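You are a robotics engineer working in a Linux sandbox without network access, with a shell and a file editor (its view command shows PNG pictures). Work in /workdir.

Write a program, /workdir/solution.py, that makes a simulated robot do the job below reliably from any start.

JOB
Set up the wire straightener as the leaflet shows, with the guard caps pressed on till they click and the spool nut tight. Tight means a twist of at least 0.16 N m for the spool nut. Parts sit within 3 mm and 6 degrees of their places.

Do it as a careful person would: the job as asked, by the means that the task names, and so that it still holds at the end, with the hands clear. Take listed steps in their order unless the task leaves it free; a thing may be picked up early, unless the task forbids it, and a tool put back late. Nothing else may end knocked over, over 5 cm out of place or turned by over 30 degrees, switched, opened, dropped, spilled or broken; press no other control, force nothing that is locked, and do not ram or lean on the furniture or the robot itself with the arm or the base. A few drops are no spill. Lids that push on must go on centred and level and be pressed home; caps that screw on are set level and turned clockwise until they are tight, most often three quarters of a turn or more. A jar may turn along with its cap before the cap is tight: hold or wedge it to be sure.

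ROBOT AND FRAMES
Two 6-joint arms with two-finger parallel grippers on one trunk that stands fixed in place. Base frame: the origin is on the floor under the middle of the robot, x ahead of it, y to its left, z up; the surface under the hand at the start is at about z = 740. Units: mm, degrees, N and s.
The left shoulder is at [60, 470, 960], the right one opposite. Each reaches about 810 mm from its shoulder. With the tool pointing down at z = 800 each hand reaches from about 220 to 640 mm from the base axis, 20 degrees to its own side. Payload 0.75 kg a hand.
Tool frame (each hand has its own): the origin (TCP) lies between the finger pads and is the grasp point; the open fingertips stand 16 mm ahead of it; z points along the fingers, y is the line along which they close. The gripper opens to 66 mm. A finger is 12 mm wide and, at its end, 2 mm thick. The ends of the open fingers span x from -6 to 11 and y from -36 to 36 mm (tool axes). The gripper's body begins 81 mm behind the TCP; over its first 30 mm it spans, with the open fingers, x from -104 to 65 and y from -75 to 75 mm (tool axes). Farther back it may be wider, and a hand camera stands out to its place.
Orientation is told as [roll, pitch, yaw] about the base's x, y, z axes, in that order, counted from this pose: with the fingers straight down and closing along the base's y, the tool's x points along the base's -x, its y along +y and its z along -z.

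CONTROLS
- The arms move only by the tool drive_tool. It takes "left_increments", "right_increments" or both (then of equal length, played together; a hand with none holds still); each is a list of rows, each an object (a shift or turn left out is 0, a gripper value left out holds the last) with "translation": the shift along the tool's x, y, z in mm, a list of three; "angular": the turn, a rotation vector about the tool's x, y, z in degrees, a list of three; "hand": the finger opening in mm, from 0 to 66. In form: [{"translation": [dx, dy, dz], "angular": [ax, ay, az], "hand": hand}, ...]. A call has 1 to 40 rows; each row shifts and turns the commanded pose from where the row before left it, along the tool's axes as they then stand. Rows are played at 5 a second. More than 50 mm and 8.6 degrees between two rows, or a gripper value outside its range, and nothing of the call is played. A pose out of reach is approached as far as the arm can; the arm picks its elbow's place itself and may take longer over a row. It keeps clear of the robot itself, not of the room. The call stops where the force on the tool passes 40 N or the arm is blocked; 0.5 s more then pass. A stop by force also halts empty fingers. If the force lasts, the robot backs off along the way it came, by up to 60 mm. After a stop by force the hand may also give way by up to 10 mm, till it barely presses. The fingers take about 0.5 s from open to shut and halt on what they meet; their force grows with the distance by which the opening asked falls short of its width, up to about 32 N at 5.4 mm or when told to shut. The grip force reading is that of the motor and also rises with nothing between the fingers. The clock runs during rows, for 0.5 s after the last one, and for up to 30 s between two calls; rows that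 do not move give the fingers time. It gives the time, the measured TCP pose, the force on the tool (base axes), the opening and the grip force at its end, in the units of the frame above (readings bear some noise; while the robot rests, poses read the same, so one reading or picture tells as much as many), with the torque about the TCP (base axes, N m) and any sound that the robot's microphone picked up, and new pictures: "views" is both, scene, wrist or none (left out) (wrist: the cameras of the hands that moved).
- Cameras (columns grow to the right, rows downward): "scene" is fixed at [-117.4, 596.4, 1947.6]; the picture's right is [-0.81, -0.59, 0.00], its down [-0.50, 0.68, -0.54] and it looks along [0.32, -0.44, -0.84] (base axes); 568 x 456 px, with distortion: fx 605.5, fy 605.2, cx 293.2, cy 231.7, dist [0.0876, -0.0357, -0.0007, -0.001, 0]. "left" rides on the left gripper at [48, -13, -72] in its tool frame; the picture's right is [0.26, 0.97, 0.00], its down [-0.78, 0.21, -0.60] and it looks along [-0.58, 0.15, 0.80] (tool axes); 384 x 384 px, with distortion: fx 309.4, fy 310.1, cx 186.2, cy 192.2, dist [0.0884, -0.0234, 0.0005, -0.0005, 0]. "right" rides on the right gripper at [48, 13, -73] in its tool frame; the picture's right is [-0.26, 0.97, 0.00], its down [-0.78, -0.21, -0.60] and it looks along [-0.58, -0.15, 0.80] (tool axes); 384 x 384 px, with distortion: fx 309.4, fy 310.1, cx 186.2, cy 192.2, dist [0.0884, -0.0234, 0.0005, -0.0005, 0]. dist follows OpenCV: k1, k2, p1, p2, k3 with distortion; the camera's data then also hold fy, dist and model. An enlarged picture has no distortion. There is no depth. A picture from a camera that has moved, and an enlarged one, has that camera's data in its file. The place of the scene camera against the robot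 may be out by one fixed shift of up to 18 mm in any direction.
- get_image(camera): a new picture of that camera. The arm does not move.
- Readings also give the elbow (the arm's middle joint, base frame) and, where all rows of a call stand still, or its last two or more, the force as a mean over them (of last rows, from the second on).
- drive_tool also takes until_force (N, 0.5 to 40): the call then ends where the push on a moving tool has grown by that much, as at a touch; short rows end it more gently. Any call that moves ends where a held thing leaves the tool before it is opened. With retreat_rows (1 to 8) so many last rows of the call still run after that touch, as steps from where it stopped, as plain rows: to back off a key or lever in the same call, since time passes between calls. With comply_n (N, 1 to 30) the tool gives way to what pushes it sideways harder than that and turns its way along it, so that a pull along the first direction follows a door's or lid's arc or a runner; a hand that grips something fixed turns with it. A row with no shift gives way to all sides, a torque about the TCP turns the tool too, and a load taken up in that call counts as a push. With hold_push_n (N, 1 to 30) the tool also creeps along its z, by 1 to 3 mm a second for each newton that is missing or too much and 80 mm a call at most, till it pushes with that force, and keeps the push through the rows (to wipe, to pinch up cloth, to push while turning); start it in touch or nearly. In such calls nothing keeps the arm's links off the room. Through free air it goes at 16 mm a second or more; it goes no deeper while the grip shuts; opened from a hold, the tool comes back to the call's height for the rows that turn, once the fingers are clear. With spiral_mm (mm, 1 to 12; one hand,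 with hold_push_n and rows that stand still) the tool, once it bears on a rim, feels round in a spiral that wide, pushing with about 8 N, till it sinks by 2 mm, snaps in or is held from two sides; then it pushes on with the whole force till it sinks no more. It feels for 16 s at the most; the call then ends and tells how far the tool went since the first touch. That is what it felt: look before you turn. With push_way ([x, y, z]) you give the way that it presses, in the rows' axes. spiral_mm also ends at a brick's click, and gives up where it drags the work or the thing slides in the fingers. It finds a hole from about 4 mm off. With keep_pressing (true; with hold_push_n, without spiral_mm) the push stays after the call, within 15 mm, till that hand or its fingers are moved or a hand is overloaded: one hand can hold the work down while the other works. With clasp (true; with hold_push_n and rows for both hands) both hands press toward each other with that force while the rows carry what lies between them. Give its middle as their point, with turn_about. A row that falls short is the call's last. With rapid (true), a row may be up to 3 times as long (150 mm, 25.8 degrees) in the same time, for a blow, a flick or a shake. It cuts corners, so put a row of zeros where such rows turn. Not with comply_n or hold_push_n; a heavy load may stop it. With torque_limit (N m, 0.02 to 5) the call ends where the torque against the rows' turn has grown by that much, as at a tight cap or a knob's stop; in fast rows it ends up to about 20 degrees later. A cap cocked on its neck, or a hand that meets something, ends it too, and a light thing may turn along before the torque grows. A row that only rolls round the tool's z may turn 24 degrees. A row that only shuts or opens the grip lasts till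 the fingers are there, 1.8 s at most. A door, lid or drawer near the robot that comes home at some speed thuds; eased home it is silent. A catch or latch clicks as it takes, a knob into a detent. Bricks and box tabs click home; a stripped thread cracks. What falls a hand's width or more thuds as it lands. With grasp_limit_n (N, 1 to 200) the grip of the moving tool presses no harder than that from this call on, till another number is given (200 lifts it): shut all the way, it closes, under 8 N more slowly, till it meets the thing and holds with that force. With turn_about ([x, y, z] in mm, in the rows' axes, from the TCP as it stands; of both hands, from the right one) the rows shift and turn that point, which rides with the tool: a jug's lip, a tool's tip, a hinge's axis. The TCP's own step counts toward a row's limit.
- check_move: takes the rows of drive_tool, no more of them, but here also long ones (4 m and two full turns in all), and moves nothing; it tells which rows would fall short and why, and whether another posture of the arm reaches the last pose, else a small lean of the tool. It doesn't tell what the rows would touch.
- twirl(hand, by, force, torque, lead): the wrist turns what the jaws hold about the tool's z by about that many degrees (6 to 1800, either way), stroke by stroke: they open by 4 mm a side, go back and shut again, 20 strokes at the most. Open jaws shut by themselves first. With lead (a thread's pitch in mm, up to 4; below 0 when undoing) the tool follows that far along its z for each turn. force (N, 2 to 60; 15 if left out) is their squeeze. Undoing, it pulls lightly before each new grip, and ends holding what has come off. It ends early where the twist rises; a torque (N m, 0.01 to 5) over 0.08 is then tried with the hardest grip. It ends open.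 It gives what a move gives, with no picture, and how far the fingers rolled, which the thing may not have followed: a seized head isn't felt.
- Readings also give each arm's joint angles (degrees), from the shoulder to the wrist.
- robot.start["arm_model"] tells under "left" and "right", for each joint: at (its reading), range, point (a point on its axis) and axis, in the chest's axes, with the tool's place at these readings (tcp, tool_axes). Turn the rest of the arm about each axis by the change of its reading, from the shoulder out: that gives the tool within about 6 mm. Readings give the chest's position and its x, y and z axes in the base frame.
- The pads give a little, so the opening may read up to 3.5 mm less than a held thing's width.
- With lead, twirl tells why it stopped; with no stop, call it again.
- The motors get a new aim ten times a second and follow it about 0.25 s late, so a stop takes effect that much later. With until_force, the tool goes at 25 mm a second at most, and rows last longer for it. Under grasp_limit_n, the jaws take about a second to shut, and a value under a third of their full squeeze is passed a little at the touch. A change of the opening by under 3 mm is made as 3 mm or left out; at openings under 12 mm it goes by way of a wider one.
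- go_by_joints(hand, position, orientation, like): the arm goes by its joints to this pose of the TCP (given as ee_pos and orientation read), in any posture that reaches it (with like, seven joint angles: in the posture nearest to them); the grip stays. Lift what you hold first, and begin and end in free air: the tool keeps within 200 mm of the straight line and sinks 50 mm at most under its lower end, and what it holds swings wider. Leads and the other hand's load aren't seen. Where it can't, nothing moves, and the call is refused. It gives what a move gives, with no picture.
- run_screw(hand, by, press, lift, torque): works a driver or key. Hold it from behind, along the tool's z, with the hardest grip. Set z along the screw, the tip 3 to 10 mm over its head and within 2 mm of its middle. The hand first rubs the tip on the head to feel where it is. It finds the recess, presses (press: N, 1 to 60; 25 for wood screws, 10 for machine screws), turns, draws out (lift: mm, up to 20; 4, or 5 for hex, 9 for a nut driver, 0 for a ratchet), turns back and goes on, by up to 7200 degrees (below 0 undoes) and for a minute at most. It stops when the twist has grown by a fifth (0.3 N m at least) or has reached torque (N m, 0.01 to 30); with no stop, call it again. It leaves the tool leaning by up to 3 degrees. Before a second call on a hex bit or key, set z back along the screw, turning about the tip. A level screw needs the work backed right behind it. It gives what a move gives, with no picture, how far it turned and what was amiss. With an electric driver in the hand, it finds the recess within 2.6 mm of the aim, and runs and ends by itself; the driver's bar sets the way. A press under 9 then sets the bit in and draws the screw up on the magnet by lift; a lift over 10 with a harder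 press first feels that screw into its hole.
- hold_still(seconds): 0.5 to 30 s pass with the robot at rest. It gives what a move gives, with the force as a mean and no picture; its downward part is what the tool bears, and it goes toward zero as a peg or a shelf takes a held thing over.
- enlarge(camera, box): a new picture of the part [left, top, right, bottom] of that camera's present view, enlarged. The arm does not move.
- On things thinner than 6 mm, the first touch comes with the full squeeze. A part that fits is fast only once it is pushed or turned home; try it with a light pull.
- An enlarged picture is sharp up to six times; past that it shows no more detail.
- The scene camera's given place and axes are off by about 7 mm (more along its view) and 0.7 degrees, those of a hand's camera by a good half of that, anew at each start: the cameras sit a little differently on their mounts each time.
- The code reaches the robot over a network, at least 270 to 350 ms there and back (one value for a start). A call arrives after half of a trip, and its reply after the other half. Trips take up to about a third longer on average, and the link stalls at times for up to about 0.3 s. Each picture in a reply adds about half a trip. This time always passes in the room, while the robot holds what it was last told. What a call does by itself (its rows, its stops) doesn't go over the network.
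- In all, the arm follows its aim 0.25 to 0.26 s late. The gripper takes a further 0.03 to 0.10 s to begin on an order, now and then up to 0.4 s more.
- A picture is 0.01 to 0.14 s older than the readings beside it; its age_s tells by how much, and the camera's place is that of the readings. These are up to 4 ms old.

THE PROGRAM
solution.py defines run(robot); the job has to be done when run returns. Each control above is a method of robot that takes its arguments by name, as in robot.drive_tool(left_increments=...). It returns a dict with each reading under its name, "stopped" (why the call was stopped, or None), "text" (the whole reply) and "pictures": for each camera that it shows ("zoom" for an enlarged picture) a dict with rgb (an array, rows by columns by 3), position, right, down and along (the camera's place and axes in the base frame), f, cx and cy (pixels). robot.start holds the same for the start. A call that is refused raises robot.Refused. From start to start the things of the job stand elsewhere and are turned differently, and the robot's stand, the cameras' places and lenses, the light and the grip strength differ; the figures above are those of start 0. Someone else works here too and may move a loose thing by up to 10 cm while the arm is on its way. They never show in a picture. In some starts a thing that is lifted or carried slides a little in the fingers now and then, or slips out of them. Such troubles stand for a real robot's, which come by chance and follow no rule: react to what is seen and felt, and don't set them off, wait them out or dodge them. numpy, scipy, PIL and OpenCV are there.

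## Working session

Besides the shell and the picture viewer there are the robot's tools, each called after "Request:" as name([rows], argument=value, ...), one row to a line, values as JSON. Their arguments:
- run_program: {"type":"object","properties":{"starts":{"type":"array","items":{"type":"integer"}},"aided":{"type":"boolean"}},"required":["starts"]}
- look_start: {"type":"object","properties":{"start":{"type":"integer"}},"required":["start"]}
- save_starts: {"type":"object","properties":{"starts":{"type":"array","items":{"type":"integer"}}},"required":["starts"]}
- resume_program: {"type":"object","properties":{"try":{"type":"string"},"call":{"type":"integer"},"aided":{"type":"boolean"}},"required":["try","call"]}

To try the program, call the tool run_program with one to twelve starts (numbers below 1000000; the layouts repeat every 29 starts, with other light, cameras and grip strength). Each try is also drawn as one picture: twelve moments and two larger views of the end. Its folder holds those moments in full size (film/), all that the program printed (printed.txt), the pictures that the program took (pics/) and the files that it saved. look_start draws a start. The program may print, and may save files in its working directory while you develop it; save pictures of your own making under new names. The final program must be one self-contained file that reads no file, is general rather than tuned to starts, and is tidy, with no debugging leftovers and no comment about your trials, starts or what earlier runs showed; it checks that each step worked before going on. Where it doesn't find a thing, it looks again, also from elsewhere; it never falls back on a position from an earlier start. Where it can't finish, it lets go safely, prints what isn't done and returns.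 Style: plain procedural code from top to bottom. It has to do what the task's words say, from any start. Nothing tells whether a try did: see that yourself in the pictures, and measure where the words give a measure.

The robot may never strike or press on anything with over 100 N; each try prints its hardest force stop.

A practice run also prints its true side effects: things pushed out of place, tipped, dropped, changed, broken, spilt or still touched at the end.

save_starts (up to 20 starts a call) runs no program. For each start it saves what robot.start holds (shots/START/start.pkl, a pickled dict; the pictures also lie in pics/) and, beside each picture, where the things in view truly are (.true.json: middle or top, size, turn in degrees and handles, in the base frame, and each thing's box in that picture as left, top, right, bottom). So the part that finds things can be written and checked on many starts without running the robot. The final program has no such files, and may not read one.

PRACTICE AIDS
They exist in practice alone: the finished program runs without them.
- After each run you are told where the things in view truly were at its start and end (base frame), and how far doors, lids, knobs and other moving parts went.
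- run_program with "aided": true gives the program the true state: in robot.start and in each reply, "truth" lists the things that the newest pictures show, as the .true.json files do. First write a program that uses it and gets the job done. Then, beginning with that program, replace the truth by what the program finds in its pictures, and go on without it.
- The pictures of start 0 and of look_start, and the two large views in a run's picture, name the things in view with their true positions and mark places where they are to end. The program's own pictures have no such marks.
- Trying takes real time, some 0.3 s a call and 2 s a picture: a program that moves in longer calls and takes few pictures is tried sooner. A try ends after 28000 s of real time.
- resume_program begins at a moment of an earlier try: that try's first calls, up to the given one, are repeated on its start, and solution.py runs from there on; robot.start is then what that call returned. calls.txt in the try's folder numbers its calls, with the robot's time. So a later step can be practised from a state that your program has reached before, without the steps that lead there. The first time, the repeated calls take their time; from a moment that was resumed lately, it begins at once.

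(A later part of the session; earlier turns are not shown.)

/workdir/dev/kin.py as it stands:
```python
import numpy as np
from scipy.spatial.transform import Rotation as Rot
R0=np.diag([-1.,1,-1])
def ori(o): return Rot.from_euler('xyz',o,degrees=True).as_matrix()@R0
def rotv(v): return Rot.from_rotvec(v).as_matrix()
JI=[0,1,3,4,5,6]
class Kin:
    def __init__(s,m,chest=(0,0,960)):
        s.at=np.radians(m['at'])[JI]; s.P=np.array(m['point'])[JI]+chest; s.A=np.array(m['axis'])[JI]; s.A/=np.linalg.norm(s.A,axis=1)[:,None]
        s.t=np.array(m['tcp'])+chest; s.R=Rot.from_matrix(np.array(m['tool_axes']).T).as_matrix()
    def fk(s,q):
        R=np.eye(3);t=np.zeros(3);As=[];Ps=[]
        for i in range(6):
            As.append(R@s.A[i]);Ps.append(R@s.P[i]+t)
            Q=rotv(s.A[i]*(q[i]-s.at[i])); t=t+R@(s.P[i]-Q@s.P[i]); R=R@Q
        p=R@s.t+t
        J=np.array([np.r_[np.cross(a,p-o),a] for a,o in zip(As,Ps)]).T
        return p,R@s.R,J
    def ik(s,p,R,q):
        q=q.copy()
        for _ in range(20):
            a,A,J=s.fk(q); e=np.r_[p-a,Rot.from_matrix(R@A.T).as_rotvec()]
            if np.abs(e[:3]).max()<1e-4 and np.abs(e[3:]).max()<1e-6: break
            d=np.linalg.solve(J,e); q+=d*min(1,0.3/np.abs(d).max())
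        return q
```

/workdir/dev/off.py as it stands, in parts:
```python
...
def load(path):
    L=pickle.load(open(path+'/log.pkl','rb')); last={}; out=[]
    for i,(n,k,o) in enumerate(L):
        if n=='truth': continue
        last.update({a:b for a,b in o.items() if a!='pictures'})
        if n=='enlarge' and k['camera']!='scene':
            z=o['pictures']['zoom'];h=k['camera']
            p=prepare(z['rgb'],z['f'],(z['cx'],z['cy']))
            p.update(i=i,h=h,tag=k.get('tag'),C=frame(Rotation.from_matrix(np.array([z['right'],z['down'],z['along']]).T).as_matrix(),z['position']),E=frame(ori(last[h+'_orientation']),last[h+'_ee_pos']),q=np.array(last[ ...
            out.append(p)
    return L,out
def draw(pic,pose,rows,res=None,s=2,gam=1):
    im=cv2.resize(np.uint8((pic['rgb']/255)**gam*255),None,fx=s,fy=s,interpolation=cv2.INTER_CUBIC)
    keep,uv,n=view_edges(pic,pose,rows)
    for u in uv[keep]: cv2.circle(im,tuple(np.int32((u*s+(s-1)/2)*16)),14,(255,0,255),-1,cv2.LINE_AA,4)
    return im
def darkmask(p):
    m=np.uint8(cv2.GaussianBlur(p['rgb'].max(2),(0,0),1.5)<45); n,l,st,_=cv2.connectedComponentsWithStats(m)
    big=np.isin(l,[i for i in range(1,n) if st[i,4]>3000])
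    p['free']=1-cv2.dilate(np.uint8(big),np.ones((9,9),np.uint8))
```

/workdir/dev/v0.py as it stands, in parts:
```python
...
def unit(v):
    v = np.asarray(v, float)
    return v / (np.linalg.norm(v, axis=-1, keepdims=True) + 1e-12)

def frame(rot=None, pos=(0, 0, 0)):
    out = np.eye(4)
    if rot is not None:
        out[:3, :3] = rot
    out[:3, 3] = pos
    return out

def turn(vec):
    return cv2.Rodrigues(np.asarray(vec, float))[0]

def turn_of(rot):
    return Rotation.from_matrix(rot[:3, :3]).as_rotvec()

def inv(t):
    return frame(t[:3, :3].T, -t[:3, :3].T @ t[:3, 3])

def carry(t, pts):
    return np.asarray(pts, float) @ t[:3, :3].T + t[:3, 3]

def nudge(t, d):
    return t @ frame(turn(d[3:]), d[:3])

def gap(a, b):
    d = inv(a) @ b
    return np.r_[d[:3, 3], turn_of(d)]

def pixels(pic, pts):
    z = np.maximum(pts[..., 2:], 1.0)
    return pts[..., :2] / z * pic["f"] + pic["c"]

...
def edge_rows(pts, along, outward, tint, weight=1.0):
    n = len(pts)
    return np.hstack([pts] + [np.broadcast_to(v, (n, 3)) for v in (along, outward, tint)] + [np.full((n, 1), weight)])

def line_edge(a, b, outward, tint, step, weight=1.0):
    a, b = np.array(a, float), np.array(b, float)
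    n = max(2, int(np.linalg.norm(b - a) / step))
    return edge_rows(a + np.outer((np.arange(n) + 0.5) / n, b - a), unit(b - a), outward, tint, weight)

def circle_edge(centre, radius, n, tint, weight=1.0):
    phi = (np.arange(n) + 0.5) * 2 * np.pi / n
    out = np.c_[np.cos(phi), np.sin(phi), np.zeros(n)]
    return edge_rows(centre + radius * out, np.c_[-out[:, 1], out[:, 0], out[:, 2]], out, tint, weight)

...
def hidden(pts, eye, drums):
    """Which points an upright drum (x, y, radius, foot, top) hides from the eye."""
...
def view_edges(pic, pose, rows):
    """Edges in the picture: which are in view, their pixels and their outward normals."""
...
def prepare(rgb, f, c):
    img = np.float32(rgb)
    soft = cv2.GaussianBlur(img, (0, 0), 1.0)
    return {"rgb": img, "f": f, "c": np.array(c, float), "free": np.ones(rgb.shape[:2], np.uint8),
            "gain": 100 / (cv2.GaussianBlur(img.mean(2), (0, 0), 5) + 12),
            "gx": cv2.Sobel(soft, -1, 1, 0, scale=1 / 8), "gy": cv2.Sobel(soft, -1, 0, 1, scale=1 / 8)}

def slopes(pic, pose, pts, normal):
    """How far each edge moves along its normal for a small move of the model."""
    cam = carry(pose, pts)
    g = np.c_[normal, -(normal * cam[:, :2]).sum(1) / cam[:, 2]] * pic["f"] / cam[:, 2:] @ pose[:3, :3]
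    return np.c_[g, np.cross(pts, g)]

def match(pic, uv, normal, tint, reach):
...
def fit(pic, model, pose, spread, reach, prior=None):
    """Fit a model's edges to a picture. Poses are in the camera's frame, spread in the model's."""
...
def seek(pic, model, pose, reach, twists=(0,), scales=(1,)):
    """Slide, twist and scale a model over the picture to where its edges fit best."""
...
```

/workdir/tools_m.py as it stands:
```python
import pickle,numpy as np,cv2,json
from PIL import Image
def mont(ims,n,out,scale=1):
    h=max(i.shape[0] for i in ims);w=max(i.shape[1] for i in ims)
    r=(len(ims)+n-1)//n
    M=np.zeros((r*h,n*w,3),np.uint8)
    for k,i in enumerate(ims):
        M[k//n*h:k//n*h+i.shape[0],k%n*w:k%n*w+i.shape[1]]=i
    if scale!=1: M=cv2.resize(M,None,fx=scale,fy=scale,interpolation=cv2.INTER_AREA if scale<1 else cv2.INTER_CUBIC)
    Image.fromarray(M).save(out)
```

```bash
cd /workdir; cat >> dev/v0.py <<'E'

ANY = (0, 0, 0)

def lathe_edges(profile, creases, eye, n=64):
    """Visible edges of a turned part; its profile (radius, height) runs from the lower bore out, up and in."""
    profile = np.array(profile, float)
    run = np.diff(profile, axis=0)
    face = unit(np.c_[run[:, 1], -run[:, 0]])
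    drums = [(0, 0, min(a[0], b[0]) - 0.15, a[1] + 0.05, b[1] - 0.05) for a, b in zip(profile, profile[1:]) if b[1] - a[1] > 1]
    rows = []
    for j, (r, z) in enumerate(profile):
        if r == 0:
            continue
        ring = circle_edge((0, 0, z), r, n if 0 < j < len(run) else n // 2, ANY)
        ray = eye - ring[:, :3]
        ray = np.c_[(ray * ring[:, 6:9]).sum(1), ray[:, 2]]
        before, after = face[max(j - 1, 0)], face[min(j, len(run) - 1)]
        front = np.c_[ray @ before > 0, ray @ after > 0]
        if j in (0, len(run)):
            rows.append(ring[unit(ray) @ before > 0.15])
        elif before[0] * after[1] > before[1] * after[0]:
            out = unit(before + after)
            ring[:, 6:9] = ring[:, 6:9] * out[0] + (0, 0, out[1])
            rows.append(ring[front.sum(1) == 1])
            if j in creases:
                ring[:, 12] = 0.4
                rows.append(ring[front.all(1)])
    far = np.hypot(eye[0], eye[1])
    for a, b in zip(profile, profile[1:]):
        if b[1] - a[1] > 2 and far > a[0] + 1:
            for sign in (1, -1):
                phi = np.arctan2(eye[1], eye[0]) + sign * np.arccos(a[0] / far)
                out = np.array([np.cos(phi), np.sin(phi), 0])
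                rows.append(line_edge(out * a[0] + (0, 0, a[1]), out * b[0] + (0, 0, b[1]), out, ANY, 1.3 * profile[:, 0].max() * 2 * np.pi / n))
    rows = np.vstack(rows)
    return rows[~hidden(rows[:, :3], eye, drums)]

def prism_edges(outline, half, eye, step):
    """Visible edges of a plate: a convex outline (anticlockwise in x, y) between z = -half and half."""
    outline = np.c_[outline, np.zeros(len(outline))]
    ahead = np.roll(outline, -1, 0)
    face = unit(np.cross(ahead - outline, (0, 0, 1)))
    front = ((eye - outline) * face).sum(1) > 0
    rows = []
    for k, (a, b, out) in enumerate(zip(outline, ahead, face)):
        for sign in (1, -1):
            lift, shown = np.array([0, 0, sign * half]), eye[2] * sign > half
            if shown or front[k]:
                rows.append(line_edge(a + lift, b + lift, out + unit(lift), ANY, step, 0.3 if shown and front[k] else 1))
        if front[k] != front[k - 1]:
            rows.append(line_edge(a - (0, 0, half), a + (0, 0, half), out + face[k - 1], ANY, step))
    return rows
E
cat > dev/cal_parts.py <<'E'
from off import *
from cal_base import darkmask
def roller(g): return [(g['b'],-9),(11-g['c'],-9),(11,-9+g['c']),(11,-g['g']),(10,0),(11,g['g']),(11,9-g['c']),(11-g['c'],9),(g['b'],9)],(1,3,5,7)
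def ring(g): return [(g['b'],-g['h']),(20,-g['h']),(20,g['h']),(g['b'],g['h'])],(1,2)
def spool(g): return [(g['b'],-17),(27-g['c'],-17),(27,-17+g['c']),(27,-17+g['f']),(g['w'],-17+g['f']),(g['w'],17-g['f']),(27,17-g['f']),(27,17-g['c']),(27-g['c'],17),(g['b'],17)],(1,8)
def nut(g): return [(g['b'],-8),(g['k'],-8),(g['k'],g['z']),(g['r'],g['z']),(g['r'],8),(g['b'],8)],(1,3,4)
def cap(g): return [(g['b'],-8),(9,-8),(9,8-g['c']),(9-.3*g['c'],8-.3*g['c']),(9-g['c'],8),(0,8)],(1,)
def guide(g,eye):
    phi=np.radians(np.arange(0,181,15)); o=np.r_[np.c_[9*np.cos(phi),g['h']-9+9*np.sin(phi)],[[-9,0],[9,0]]]
    rows=prism_edges(o,g['t'],eye,1.3)
    s=np.sign(eye[2])
    if abs(unit(eye)[2])>0.3: rows.append(circle_edge((0,g['e'],s*g['et']),g['er'],24,(1,0,0)))
    return np.vstack(rows)
def guard(g,eye):
    rows=prism_edges([[84,28],[-84,28],[-84,-28],[84,-28]],g['t'],eye,3)
    rows+=[circle_edge((s*g['x'],-s*g['y'],3),g['r'],24,ANY) for s in(1,-1)]
    return np.vstack(rows)
L_=lambda f:(lambda g,eye:lathe_edges(*f(g),eye))
M={'roller':(L_(roller),dict(b=4.25,c=.5,g=1.3)),'ring':(L_(ring),dict(b=5.5,h=5)),'spool':(L_(spool),dict(b=5.5,c=.5,f=3,w=25)),'nut':(L_(nut),dict(b=4.1,k=8,z=-2,r=14.3)),
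   'cap':(L_(cap),dict(b=3.8,c=2)),'guide':(guide,dict(h=32,t=3.5,e=22,et=4,er=4.5)),'guard':(guard,dict(t=3,x=72,y=18,r=4.5))}
P={k:[] for k in M}
for s in (1,23,8,17,25,26):
    L,ps=load(f'runs/007_start{s}')
    for p in ps:
        x=p['tag']
        if isinstance(x,dict) and (p['h']=='left' or s in(1,23)):
            k=x['name'].split()[1]; darkmask(p); p['s']=s
            if k in('cap','spool'): p['free'][:]=1
            Rz=turn([0,0,np.radians(x['yaw'])])
            if k=='guide': H=[frame(Rz@np.array([[0,0,1],[1,0,0],[0,1,0]]),np.array(x['centre'])-[0,0,10])]
            elif x['tilt'] in(0,180): H=[frame(Rz@turn([np.radians(x['tilt']),0,0]),x['centre'])]
            else: H=[frame(turn(np.radians(x['tilt'])*np.array([np.cos(a),np.sin(a),0])),x['centre']) for a in np.arange(12)*np.pi/6]
            m=lambda e:M[k][0](M[k][1],e)
            rs=[fit(p,m,seek(p,m,inv(p['C'])@h,70 if k!='guard' else 30,(0,) if k not in('guide','guard') else(-4,0,4),(.94,1,1.06)),[8,8,8,.1,.1,.1],9) for h in H]
            p['r']=max(rs,key=lambda r:r['score']); P[k].append(p)
ims=[]
for k,(f,G) in M.items():
    keys=list(G)
    for it in range(6):
        H=np.eye(len(keys))*0.5;g=np.zeros(len(keys)); m=lambda e:f(G,e); med=np.median([p['r']['score'] for p in P[k]])
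        for p in P[k]:
            p['r']=r=fit(p,m,p['r']['pose'],[8,8,8,.1,.1,.1],5)
            if r['score']<med*.85: continue
            T=r['pose'];eye=inv(T)[:3,3];R=m(eye)
            keep,uv,n=view_edges(p,T,R); R=R[keep];uv=uv[keep];n=n[keep]
            rad=[5,4,3,2,1.5,1.5][it]
            off,tr=match(p,uv,n,R[:,9:12],rad); w=tr*R[:,12]/(1+(off/(rad*.6))**2)**2
            Jp=slopes(p,T,R[:,:3],n); Jg=[]
            for kk in keys:
                R2=f({**G,kk:G[kk]+1e-4},eye); d=R2[np.linalg.norm(R2[None,:,:3]-R[:,None,:3],axis=2).argmin(1),:3]-R[:,:3]; d[np.linalg.norm(d,axis=1)>1e-3]=0
                Jg.append((d/1e-4*Jp[:,:3]).sum(1))
            Jg=np.array(Jg).T
            A=np.linalg.solve(Jp.T@(Jp*w[:,None])+1e-2*np.eye(6),(Jp*w[:,None]).T); Jr=Jg-Jp@(A@Jg); o=off-Jp@(A@off)
            H+=Jr.T@(Jr*w[:,None]);g+=Jr.T@(w*o)
        for kk,x in zip(keys,np.linalg.solve(H,g)): G[kk]+=x
    print(k,{a:round(float(b),2) for a,b in G.items()},np.array([p['r']['score'] for p in P[k]]))
    Q=sorted(P[k],key=lambda p:p['r']['score'])
    for p in (Q[0],Q[len(Q)//2],Q[-1]):
        im=draw(p,p['r']['pose'],f(G,inv(p['r']['pose'])[:3,3]),s=2,gam=.7); c=np.int32(np.clip(pixels(p,p['r']['pose'][:3,3]),110,274))*2
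        ims.append(cv2.resize(im[c[1]-220:c[1]+220,c[0]-220:c[0]+220] if k not in('guard','spool') else im,(300,300),interpolation=cv2.INTER_AREA))
mont(ims,6,'tmp/a.png')
pickle.dump([{k:(p[k] if k!='r' else {a:b for a,b in p[k].items() if a!='dbg'}) for k in('s','h','r','tag','C','E','q','F','Tq')} for kk in P for p in P[kk]],open('tmp/partfits.pkl','wb'))
E
time python3 dev/cal_parts.py
```

```text
roller {'b': 4.19, 'c': 0.41, 'g': 1.16} [0.86 0.86 0.61 0.88 0.87 0.87 0.85 0.87 0.82 0.85]
ring {'b': 5.55, 'h': 4.94} [0.9  0.91 0.89 0.9  0.87 0.92]
spool {'b': 5.66, 'c': 0.36, 'f': 2.75, 'w': 25.19} [0.94 0.87 0.92 0.92 0.92 0.92]
nut {'b': 4.32, 'k': 8.56, 'z': -2.25, 'r': 14.22} [0.87 0.89 0.89 0.89 0.93 0.85]
cap {'b': 3.99, 'c': 2.43} [0.93 0.88 0.89 0.91 0.87 0.91 0.91 0.78 0.75 0.9  0.93 0.9 ]
guide {'h': 33.04, 't': 4.04, 'e': 22.0, 'et': 4.0, 'er': 4.5} [0.94 0.8  0.96 0.91 0.96 0.95 0.91 0.9  0.89 0.95 0.84 0.96]
guard {'t': 2.88, 'x': 71.62, 'y': 18.07, 'r': 4.12} [0.92 0.9 ]
real	0m25.311s
user	0m25.009s
sys	0m1.611s
```

View /workdir/tmp/a.png

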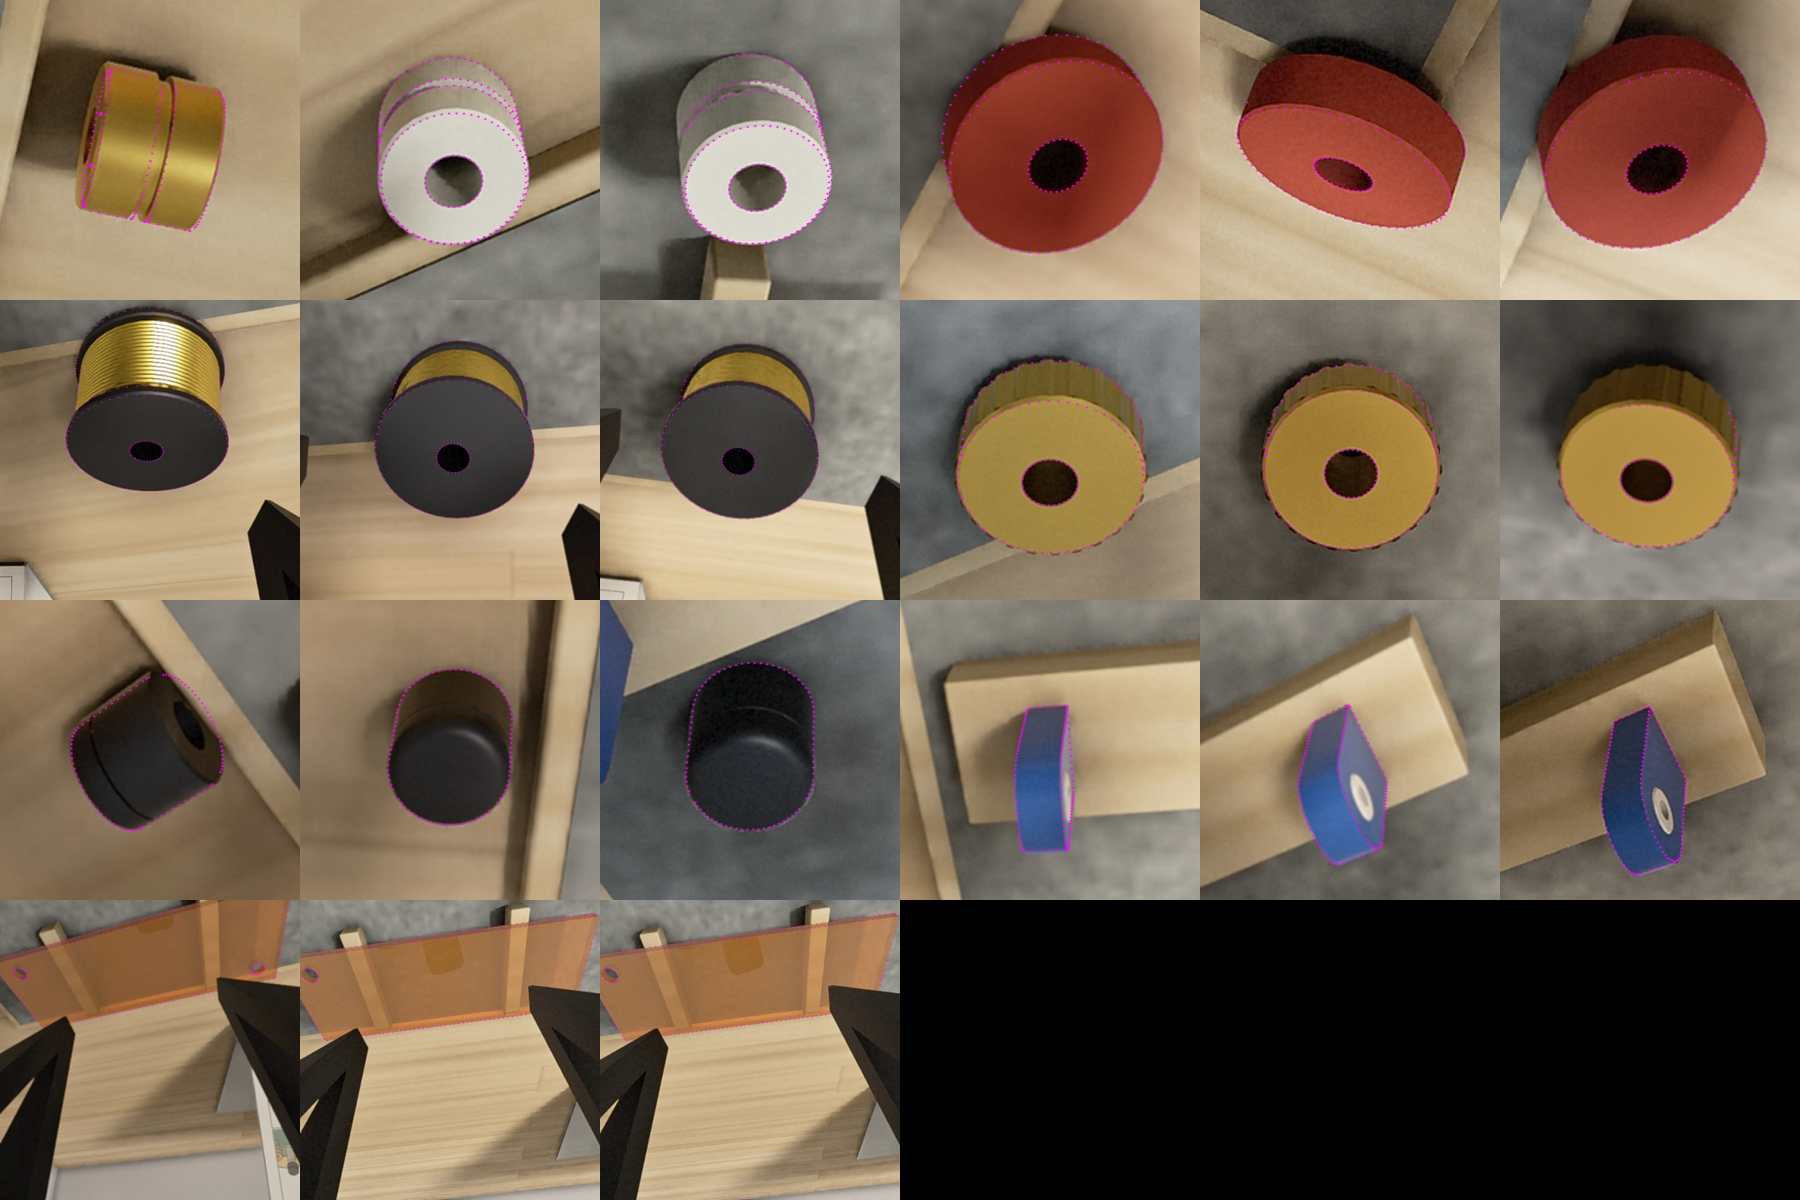

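```bash
cd /workdir; cat > dev/cal_arm.py <<'E'
from off import *
from scipy.optimize import least_squares
B=pickle.load(open('tmp/basefits.pkl','rb'));Pp=pickle.load(open('tmp/partfits.pkl','rb'))
groups={}
for p in B:
    if p['r']['score']>0.77 and not (p['s']==8 and p['q'][5]<-75): groups.setdefault((p['s'],p['h']),[]).append(('b',p))
for p in Pp:
    if p['r']['score']>0.8 and p['tag']['tilt']==0 and 'guard'!=p['tag']['name'].split()[1]: groups[(p['s'],p['h'])].append(('p',p))
for (s,h),g in groups.items():
    K=Kin(pickle.load(open(f'shots/{s}/start.pkl','rb'))['arm_model'][h])
    for t,p in g:
        p['qq']=K.ik(p['E'][:3,3],p['E'][:3,:3],np.radians(p['q'])); p['M']=inv(p['E'])@p['C']
        p['J']=K.fk(p['qq'])[2]
    def res(x,full=False):
        out=[]
        for t,p in g:
            q=p['qq']+np.radians(x[:6]); a,R,J=K.fk(q); C=nudge(frame(R,a)@p['M'],np.r_[x[6:9],np.radians(x[9:12])])
            W=C@p['r']['pose']
            if t=='b':
                Bt=nudge(p['B'],[x[12],x[13],-2,0,0,np.radians(x[14])]); Ct=Bt@inv(p['r']['pose'])
                d=np.r_[carry(Ct,[0,0,130])-carry(C,[0,0,130]),np.degrees(turn_of(Ct@inv(C)))]; out.append(d/(1 if full else np.array([.5,.5,.5,.2,.2,.2])))
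            else:
                gd='guide' in p['tag']['name']; c=np.array(p['tag']['centre'])-[0,0,11.*gd]; ax=W[:3,1] if gd else W[:3,2]
                d=np.r_[C[:3,:3].T@(W[:3,3]-c),np.degrees(ax[:2])]; out.append(d/(1 if full else np.array([.7,.7,2,1,1])))
        if full: return out
        return np.concatenate(out+[x[:6]/2,x[6:9]/2.5,x[9:12]/.3,x[12:]/.3])
    r=least_squares(res,np.zeros(15),loss='soft_l1')
    o=res(r.x,True)
    print(s,h,'off',r.x[:6],'mount',r.x[6:12])
    print('   base rms',np.sqrt(np.mean([d**2 for d in o if len(d)==6],0)))
    if s in(1,23,26):
      for (t,p),d in zip(g,o):
        if t=='p': print('     ',p['tag']['name'][-6:],p['q'].round(),d)
E
python3 dev/cal_arm.py
```

```text
1 left off [-1.41  0.83 -1.1   2.94  1.77  1.01] mount [-0.74  2.02 -1.19 -0.56 -0.46 -0.29]
   base rms [0.17 0.29 0.47 0.08 0.15 0.02]
      e ring [ 33.  43.  72.   3.  50. -11.] [ 0.69 -1.21  0.74  1.08 -0.73]
       spool [29. 31. 91. -4. 47. 18.] [ 0.02 -0.73  0.44  0.04 -0.33]
      rd cap [ 13.  35.  83.   2.  58. -20.] [ 2.38 -1.89  1.14  1.64 -0.32]
      rd cap [18. 28. 97.  1. 54. -1.] [ 0.88 -0.95  2.79  2.13 -0.35]
       guide [ 36.  10. 122.   4.  38. -14.] [-2.13  2.44 -0.52 -0.67  0.64]
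1 right off [-1.26  0.36 -0.5   2.15  1.57 -0.62] mount [ 0.71 -2.53  2.79  0.14 -0.04 -0.06]
   base rms [0.19 0.42 0.2  0.04 0.04 0.03]
      roller [ 29.  10. 128. -12.  28.  28.] [-0.12 -0.37 -1.25  0.94  0.66]
      roller [ 15.  -4. 148.  -8.  28.  31.] [-0.43 -0.46 -1.89  0.01  0.06]
      roller [ 18.  16. 119.   5.  28. -12.] [-0.58 -0.17 -0.88 -0.2  -0.22]
      roller [ 28.  -2. 143.  -4.  25.  11.] [ 0.83 -0.21 -0.58  0.11  0.18]
23 left off [ 0.    0.04  0.22  0.37 -0.43  0.19] mount [ 3.29 -1.88  7.03 -0.09 -0.25 -0.22]
   base rms [0.14 0.22 0.27 0.08 0.08 0.03]
      e ring [ 21.  27. 101.   5.  40. -14.] [-0.41  0.05  0.77  0.87 -0.65]
      rd cap [38. 38. 79. -0. 52.  2.] [ 0.12 -0.49  2.57  2.07 -0.65]
      rd cap [ 30.  25. 102.   0.  50.   2.] [-0.19 -0.27  2.78  2.08  0.34]
       guide [ 34.  18. 107.  -0.  52.  14.] [ 0.48  0.22 -0.86 -0.95 -0.09]
       guide [ 40.  18. 108.   4.  45. -18.] [-0.15  0.37 -1.01 -0.64  0.5 ]
23 right off [ 1.11  0.48 -0.32 -3.36 -0.18  1.8 ] mount [ 0.8   0.36 -9.75 -1.22  0.2   0.17]
   base rms [0.28 0.25 0.36 0.11 0.08 0.04]
      roller [ 31.  21. 114.   5.  32. -13.] [-0.5  -0.91  1.15 -0.12 -0.08]
      roller [ 17.   5. 137.   7.  27. -20.] [-1.2  -0.61  1.38 -0.05 -0.08]
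      roller [ 24.  20. 110.  -5.  36.  18.] [-0.29 -1.04  1.52  0.52  0.02]
8 left off [-0.37  0.24 -0.22  0.09  0.93 -3.32] mount [-0.86 -1.06 -2.22 -0.29 -0.12 -0.03]
   base rms [0.18 0.15 0.23 0.03 0.08 0.03]
17 left off [-1.33  0.16  0.41  3.42 -0.57 -1.57] mount [ 3.49  1.56  2.03 -0.33 -0.18 -0.13]
   base rms [0.48 0.39 0.4  0.15 0.09 0.07]
25 left off [-0.26 -0.86  1.22  2.07 -1.97  1.18] mount [ 1.07 -3.25  0.55 -0.01 -0.1  -0.12]
   base rms [0.43 0.32 0.36 0.22 0.1  0.13]
26 left off [-0.18  0.21  0.25  0.47 -0.34 -3.06] mount [-5.59 -2.32  5.99 -0.15  0.04  0.13]
   base rms [0.25 0.81 0.26 0.78 0.1  0.29]
       spool [ 18.  16. 117.   0.  41.   5.] [ 0.25 -0.6   0.53  0.28 -0.19]
      ol nut [ 23.  32.  90.   9.  43. -25.] [-0.11 -1.3   0.33  1.8  -0.88]
      rd cap [ 34.  15. 123.   6.  25. -10.] [ 0.11 -1.4   3.58  3.36 -1.5 ]
      rd cap [ 40.   5. 139.   6.  20. -10.] [-0.25 -0.38 -0.63 -2.82  3.13]
       guide [ 31.   6. 126.   0.  38.   3.] [-0.08  0.17  0.31 -1.24  0.09]
       guide [ 38.  10. 120.   2.  39.  -3.] [-0.2   0.55 -0.56 -0.46  0.37]
```

```bash
cd /workdir; cat >> dev/v0.py <<'E'
E
cat > dev/cal_fing.py <<'E'
from off import *
from scipy.spatial import ConvexHull
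G=dict(xa=-5,xb=6,t=1.5,za=16,zb=16,y0=0.,xa2=-22,xb2=12,t2=11,t3=11,y2=0.)
def verts(g,w,s):
    v=np.array([[g['xa'],g['y0'],g['za']],[g['xb'],g['y0'],g['zb']],[g['xb'],g['t'],g['zb']],[g['xa'],g['t'],g['za']],[g['xa2'],g['y2'],-24],[g['xb2'],g['y2'],-24],[g['xb2'],g['t2'],-24],[g['xa2'],g['t3'],-24]],float)
    v[:,1]=s*(v[:,1]+w/2); return v
def pairs(g,w,eye):
    out=[]
    for s in(1,-1):
        v=verts(g,w,s); d=v-eye; h=ConvexHull(d[:,:2]/d[:,2:]).vertices
        out+=[(s,a,b) for a,b in zip(h,np.roll(h,1)) if min(a,b)<4]
    return out
def rows(g,w,prs):
    R=[]
    for s,a,b in prs:
        v=verts(g,w,s); n=2 if {a,b} in({1,2},{0,3}) else 8 if max(a,b)<4 else 26
        p=v[a]+np.outer((np.arange(n)+1)/(n+1),v[b]-v[a]); R.append(edge_rows(p,unit(v[b]-v[a]),unit(p-(v[:4].mean(0)*.7+v[4:].mean(0)*.3)),(-1,-1,-1)))
    return np.vstack(R)
def raw(d,h):
    z=d['pictures'][h]; Km=np.array([[z['f'],0,z['cx']],[0,z['fy'],z['cy']],[0,0,1]]); K2=Km.copy();K2[1,1]=z['f']
    p=prepare(cv2.undistort(z['rgb'],Km,z['dist'],None,K2),z['f'],(z['cx'],z['cy']))
    p.update(C=frame(Rotation.from_matrix(np.array([z['right'],z['down'],z['along']]).T).as_matrix(),z['position']),E=frame(ori(d[h+'_orientation']),d[h+'_ee_pos']),w=d[h+'_gripper_width'],h=h); return p
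Gs=[];MM={'left':[],'right':[]}
for s in range(40):
    d=pickle.load(open(f'shots/{s}/start.pkl','rb'))
    for h in MM:
        p=raw(d,h); MM[h].append(inv(p['E'])@p['C']); Gs.append({'s':s,'h':h,'p':[p]})
M0={h:frame(Rotation.from_matrix([m[:3,:3] for m in MM[h]]).mean().as_matrix(),np.mean([m[:3,3] for m in MM[h]],0)) for h in MM}
print(M0, np.std([m[:3,3] for m in MM['left']],0))
for s in (1,23,8,17,25,26):
    L,ps=load(f'runs/007_start{s}')
    for g in Gs:
        if g['s']==s: g['p']=[p for p in ps if p['h']==g['h'] and p['tag']=='finger']+[p for p in ps if p['h']==g['h'] and p['tag']=='survey'][1:3]
for g in Gs:
    p=g['p'][0]; m=lambda e:rows(G,p['w'],pairs(G,p['w'],e))
    g['T']=fit(p,m,seek(p,m,inv(M0[g['h']]),25,(0,),(.9,.95,1,1.05,1.1)),[3,3,3,.006,.006,.006],9,inv(M0[g['h']]))['pose']
keys=list(G);S=np.diag(1/np.array([2.5,2.5,4,.005,.005,.005])**2)
for rad in [12,10,8,8,6,6,5,4,3,3,2,2,1.5,1.5,1.5]:
    H=np.eye(len(keys))*0.01;b=np.zeros(len(keys))
    for g in Gs:
        T=g['T'];A=[]
        for p in g['p']:
            prs=pairs(G,p['w'],inv(T)[:3,3]);R=rows(G,p['w'],prs);keep,uv,n=view_edges(p,T,R);R=R[keep];uv=uv[keep];n=n[keep]
            off,tr=match(p,uv,n,R[:,9:12],rad);w=tr/(1+(off/(rad*.6))**2)**2
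            Jp=slopes(p,T,R[:,:3],n);Jg=np.array([((rows({**G,k:G[k]+.01},p['w'],prs)[keep,:3]-R[:,:3])/.01*Jp[:,:3]).sum(1) for k in keys]).T
            Ad=np.zeros((6,6));Rm=T[:3,:3].T;c=inv(T)[:3,3];Ad[:3,:3]=Rm;Ad[3:,3:]=Rm;Ad[:3,3:]=np.cross(c,Rm.T).T
            A.append((Jp@Ad,Jg,off,w))
        Jp,Jg,off,w=[np.concatenate(x) for x in zip(*A)]
        x0=gap(inv(T),M0[g['h']])*-1
        g['Hi']=Hi=np.linalg.inv(Jp.T@(Jp*w[:,None])+S);g['bp']=Jp.T@(w*off)+S@x0;g['X']=X=Jp.T@(Jg*w[:,None]);g['sc']=w.mean()
        H+=Jg.T@(Jg*w[:,None])-X.T@Hi@X;b+=Jg.T@(w*off)-X.T@Hi@g['bp']
    d=np.linalg.solve(H,b)
    for k,x in zip(keys,d):G[k]+=x
    for g in Gs:
        u=g['Hi']@(g['bp']-g['X']@d); g['T']=frame(turn(u[3:]),u[:3])@g['T']
print({k:round(float(v),2) for k,v in G.items()},np.percentile([g['sc'] for g in Gs],[0,10,50,90]))
D=np.array([gap(M0[g['h']],inv(g['T']))*[1,1,1,57.3,57.3,57.3] for g in Gs]);print(D.mean(0),D.std(0),np.abs(D).max(0))
for g,d in zip(Gs,D):
    if len(g['p'])>1: print(g['s'],g['h'],d,round(g['sc'],2))
mont([draw(p,g['T'],rows(G,p['w'],pairs(G,p['w'],inv(g['T'])[:3,3])),gam=.6) for g in Gs[2:4] for p in g['p'][:3]],3,'tmp/a.png',.7)
E
time python3 dev/cal_fing.py
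```

```text
{'left': array([[  0.26,  -0.78,  -0.58,  48.28],
       [  0.97,   0.21,   0.15, -12.79],
       [  0.  ,  -0.6 ,   0.8 , -73.74],
       [  0.  ,   0.  ,   0.  ,   1.  ]]), 'right': array([[ -0.26,  -0.78,  -0.58,  48.32],
       [  0.97,  -0.21,  -0.15,  12.92],
       [ -0.  ,  -0.6 ,   0.8 , -72.54],
       [  0.  ,   0.  ,   0.  ,   1.  ]])} [0.26 0.26 0.36]
{'xa': -2.21, 'xb': 7.71, 't': 1.68, 'za': 16.29, 'zb': 16.37, 'y0': -0.02, 'xa2': -16.54, 'xb2': 15.56, 't2': 19.68, 't3': 11.0, 'y2': 3.89} [0.3  0.83 0.92 0.95]
[ 0.24 -0.11 -0.2  -0.    0.05 -0.01] [2.63 2.09 5.12 0.17 0.17 0.25] [ 6.4   5.93 17.7   0.74  0.7   0.99]
1 left [-0.98  2.59  2.8  -0.12 -0.44 -0.15] 0.91
1 right [ 1.22 -2.68  4.19  0.31 -0.27  0.09] 0.88
8 left [-1.64 -1.68 -0.75 -0.17  0.7  -0.99] 0.3
8 right [ 1.15 -0.86 -4.69 -0.1   0.04 -0.17] 0.88
17 left [ 2.43  1.29  5.82  0.04 -0.04  0.29] 0.94
17 right [ 4.91  1.08  2.57 -0.19  0.14 -0.03] 0.9
23 left [ 2.62 -2.33  9.22  0.19  0.04 -0.41] 0.93
23 right [ 0.83  1.9  -8.76 -0.74  0.21  0.34] 0.89
25 left [-0.4  -1.88  2.88  0.41  0.31 -0.15] 0.89
25 right [ 2.69  1.23 -5.94 -0.38 -0.05 -0.18] 0.91
26 left [-6.32 -2.8   8.06  0.09  0.2  -0.13] 0.86
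26 right [ 0.95 -1.68 -5.46  0.18  0.31  0.2 ] 0.91
real	0m32.813s
user	0m31.265s
sys	0m2.219s
```

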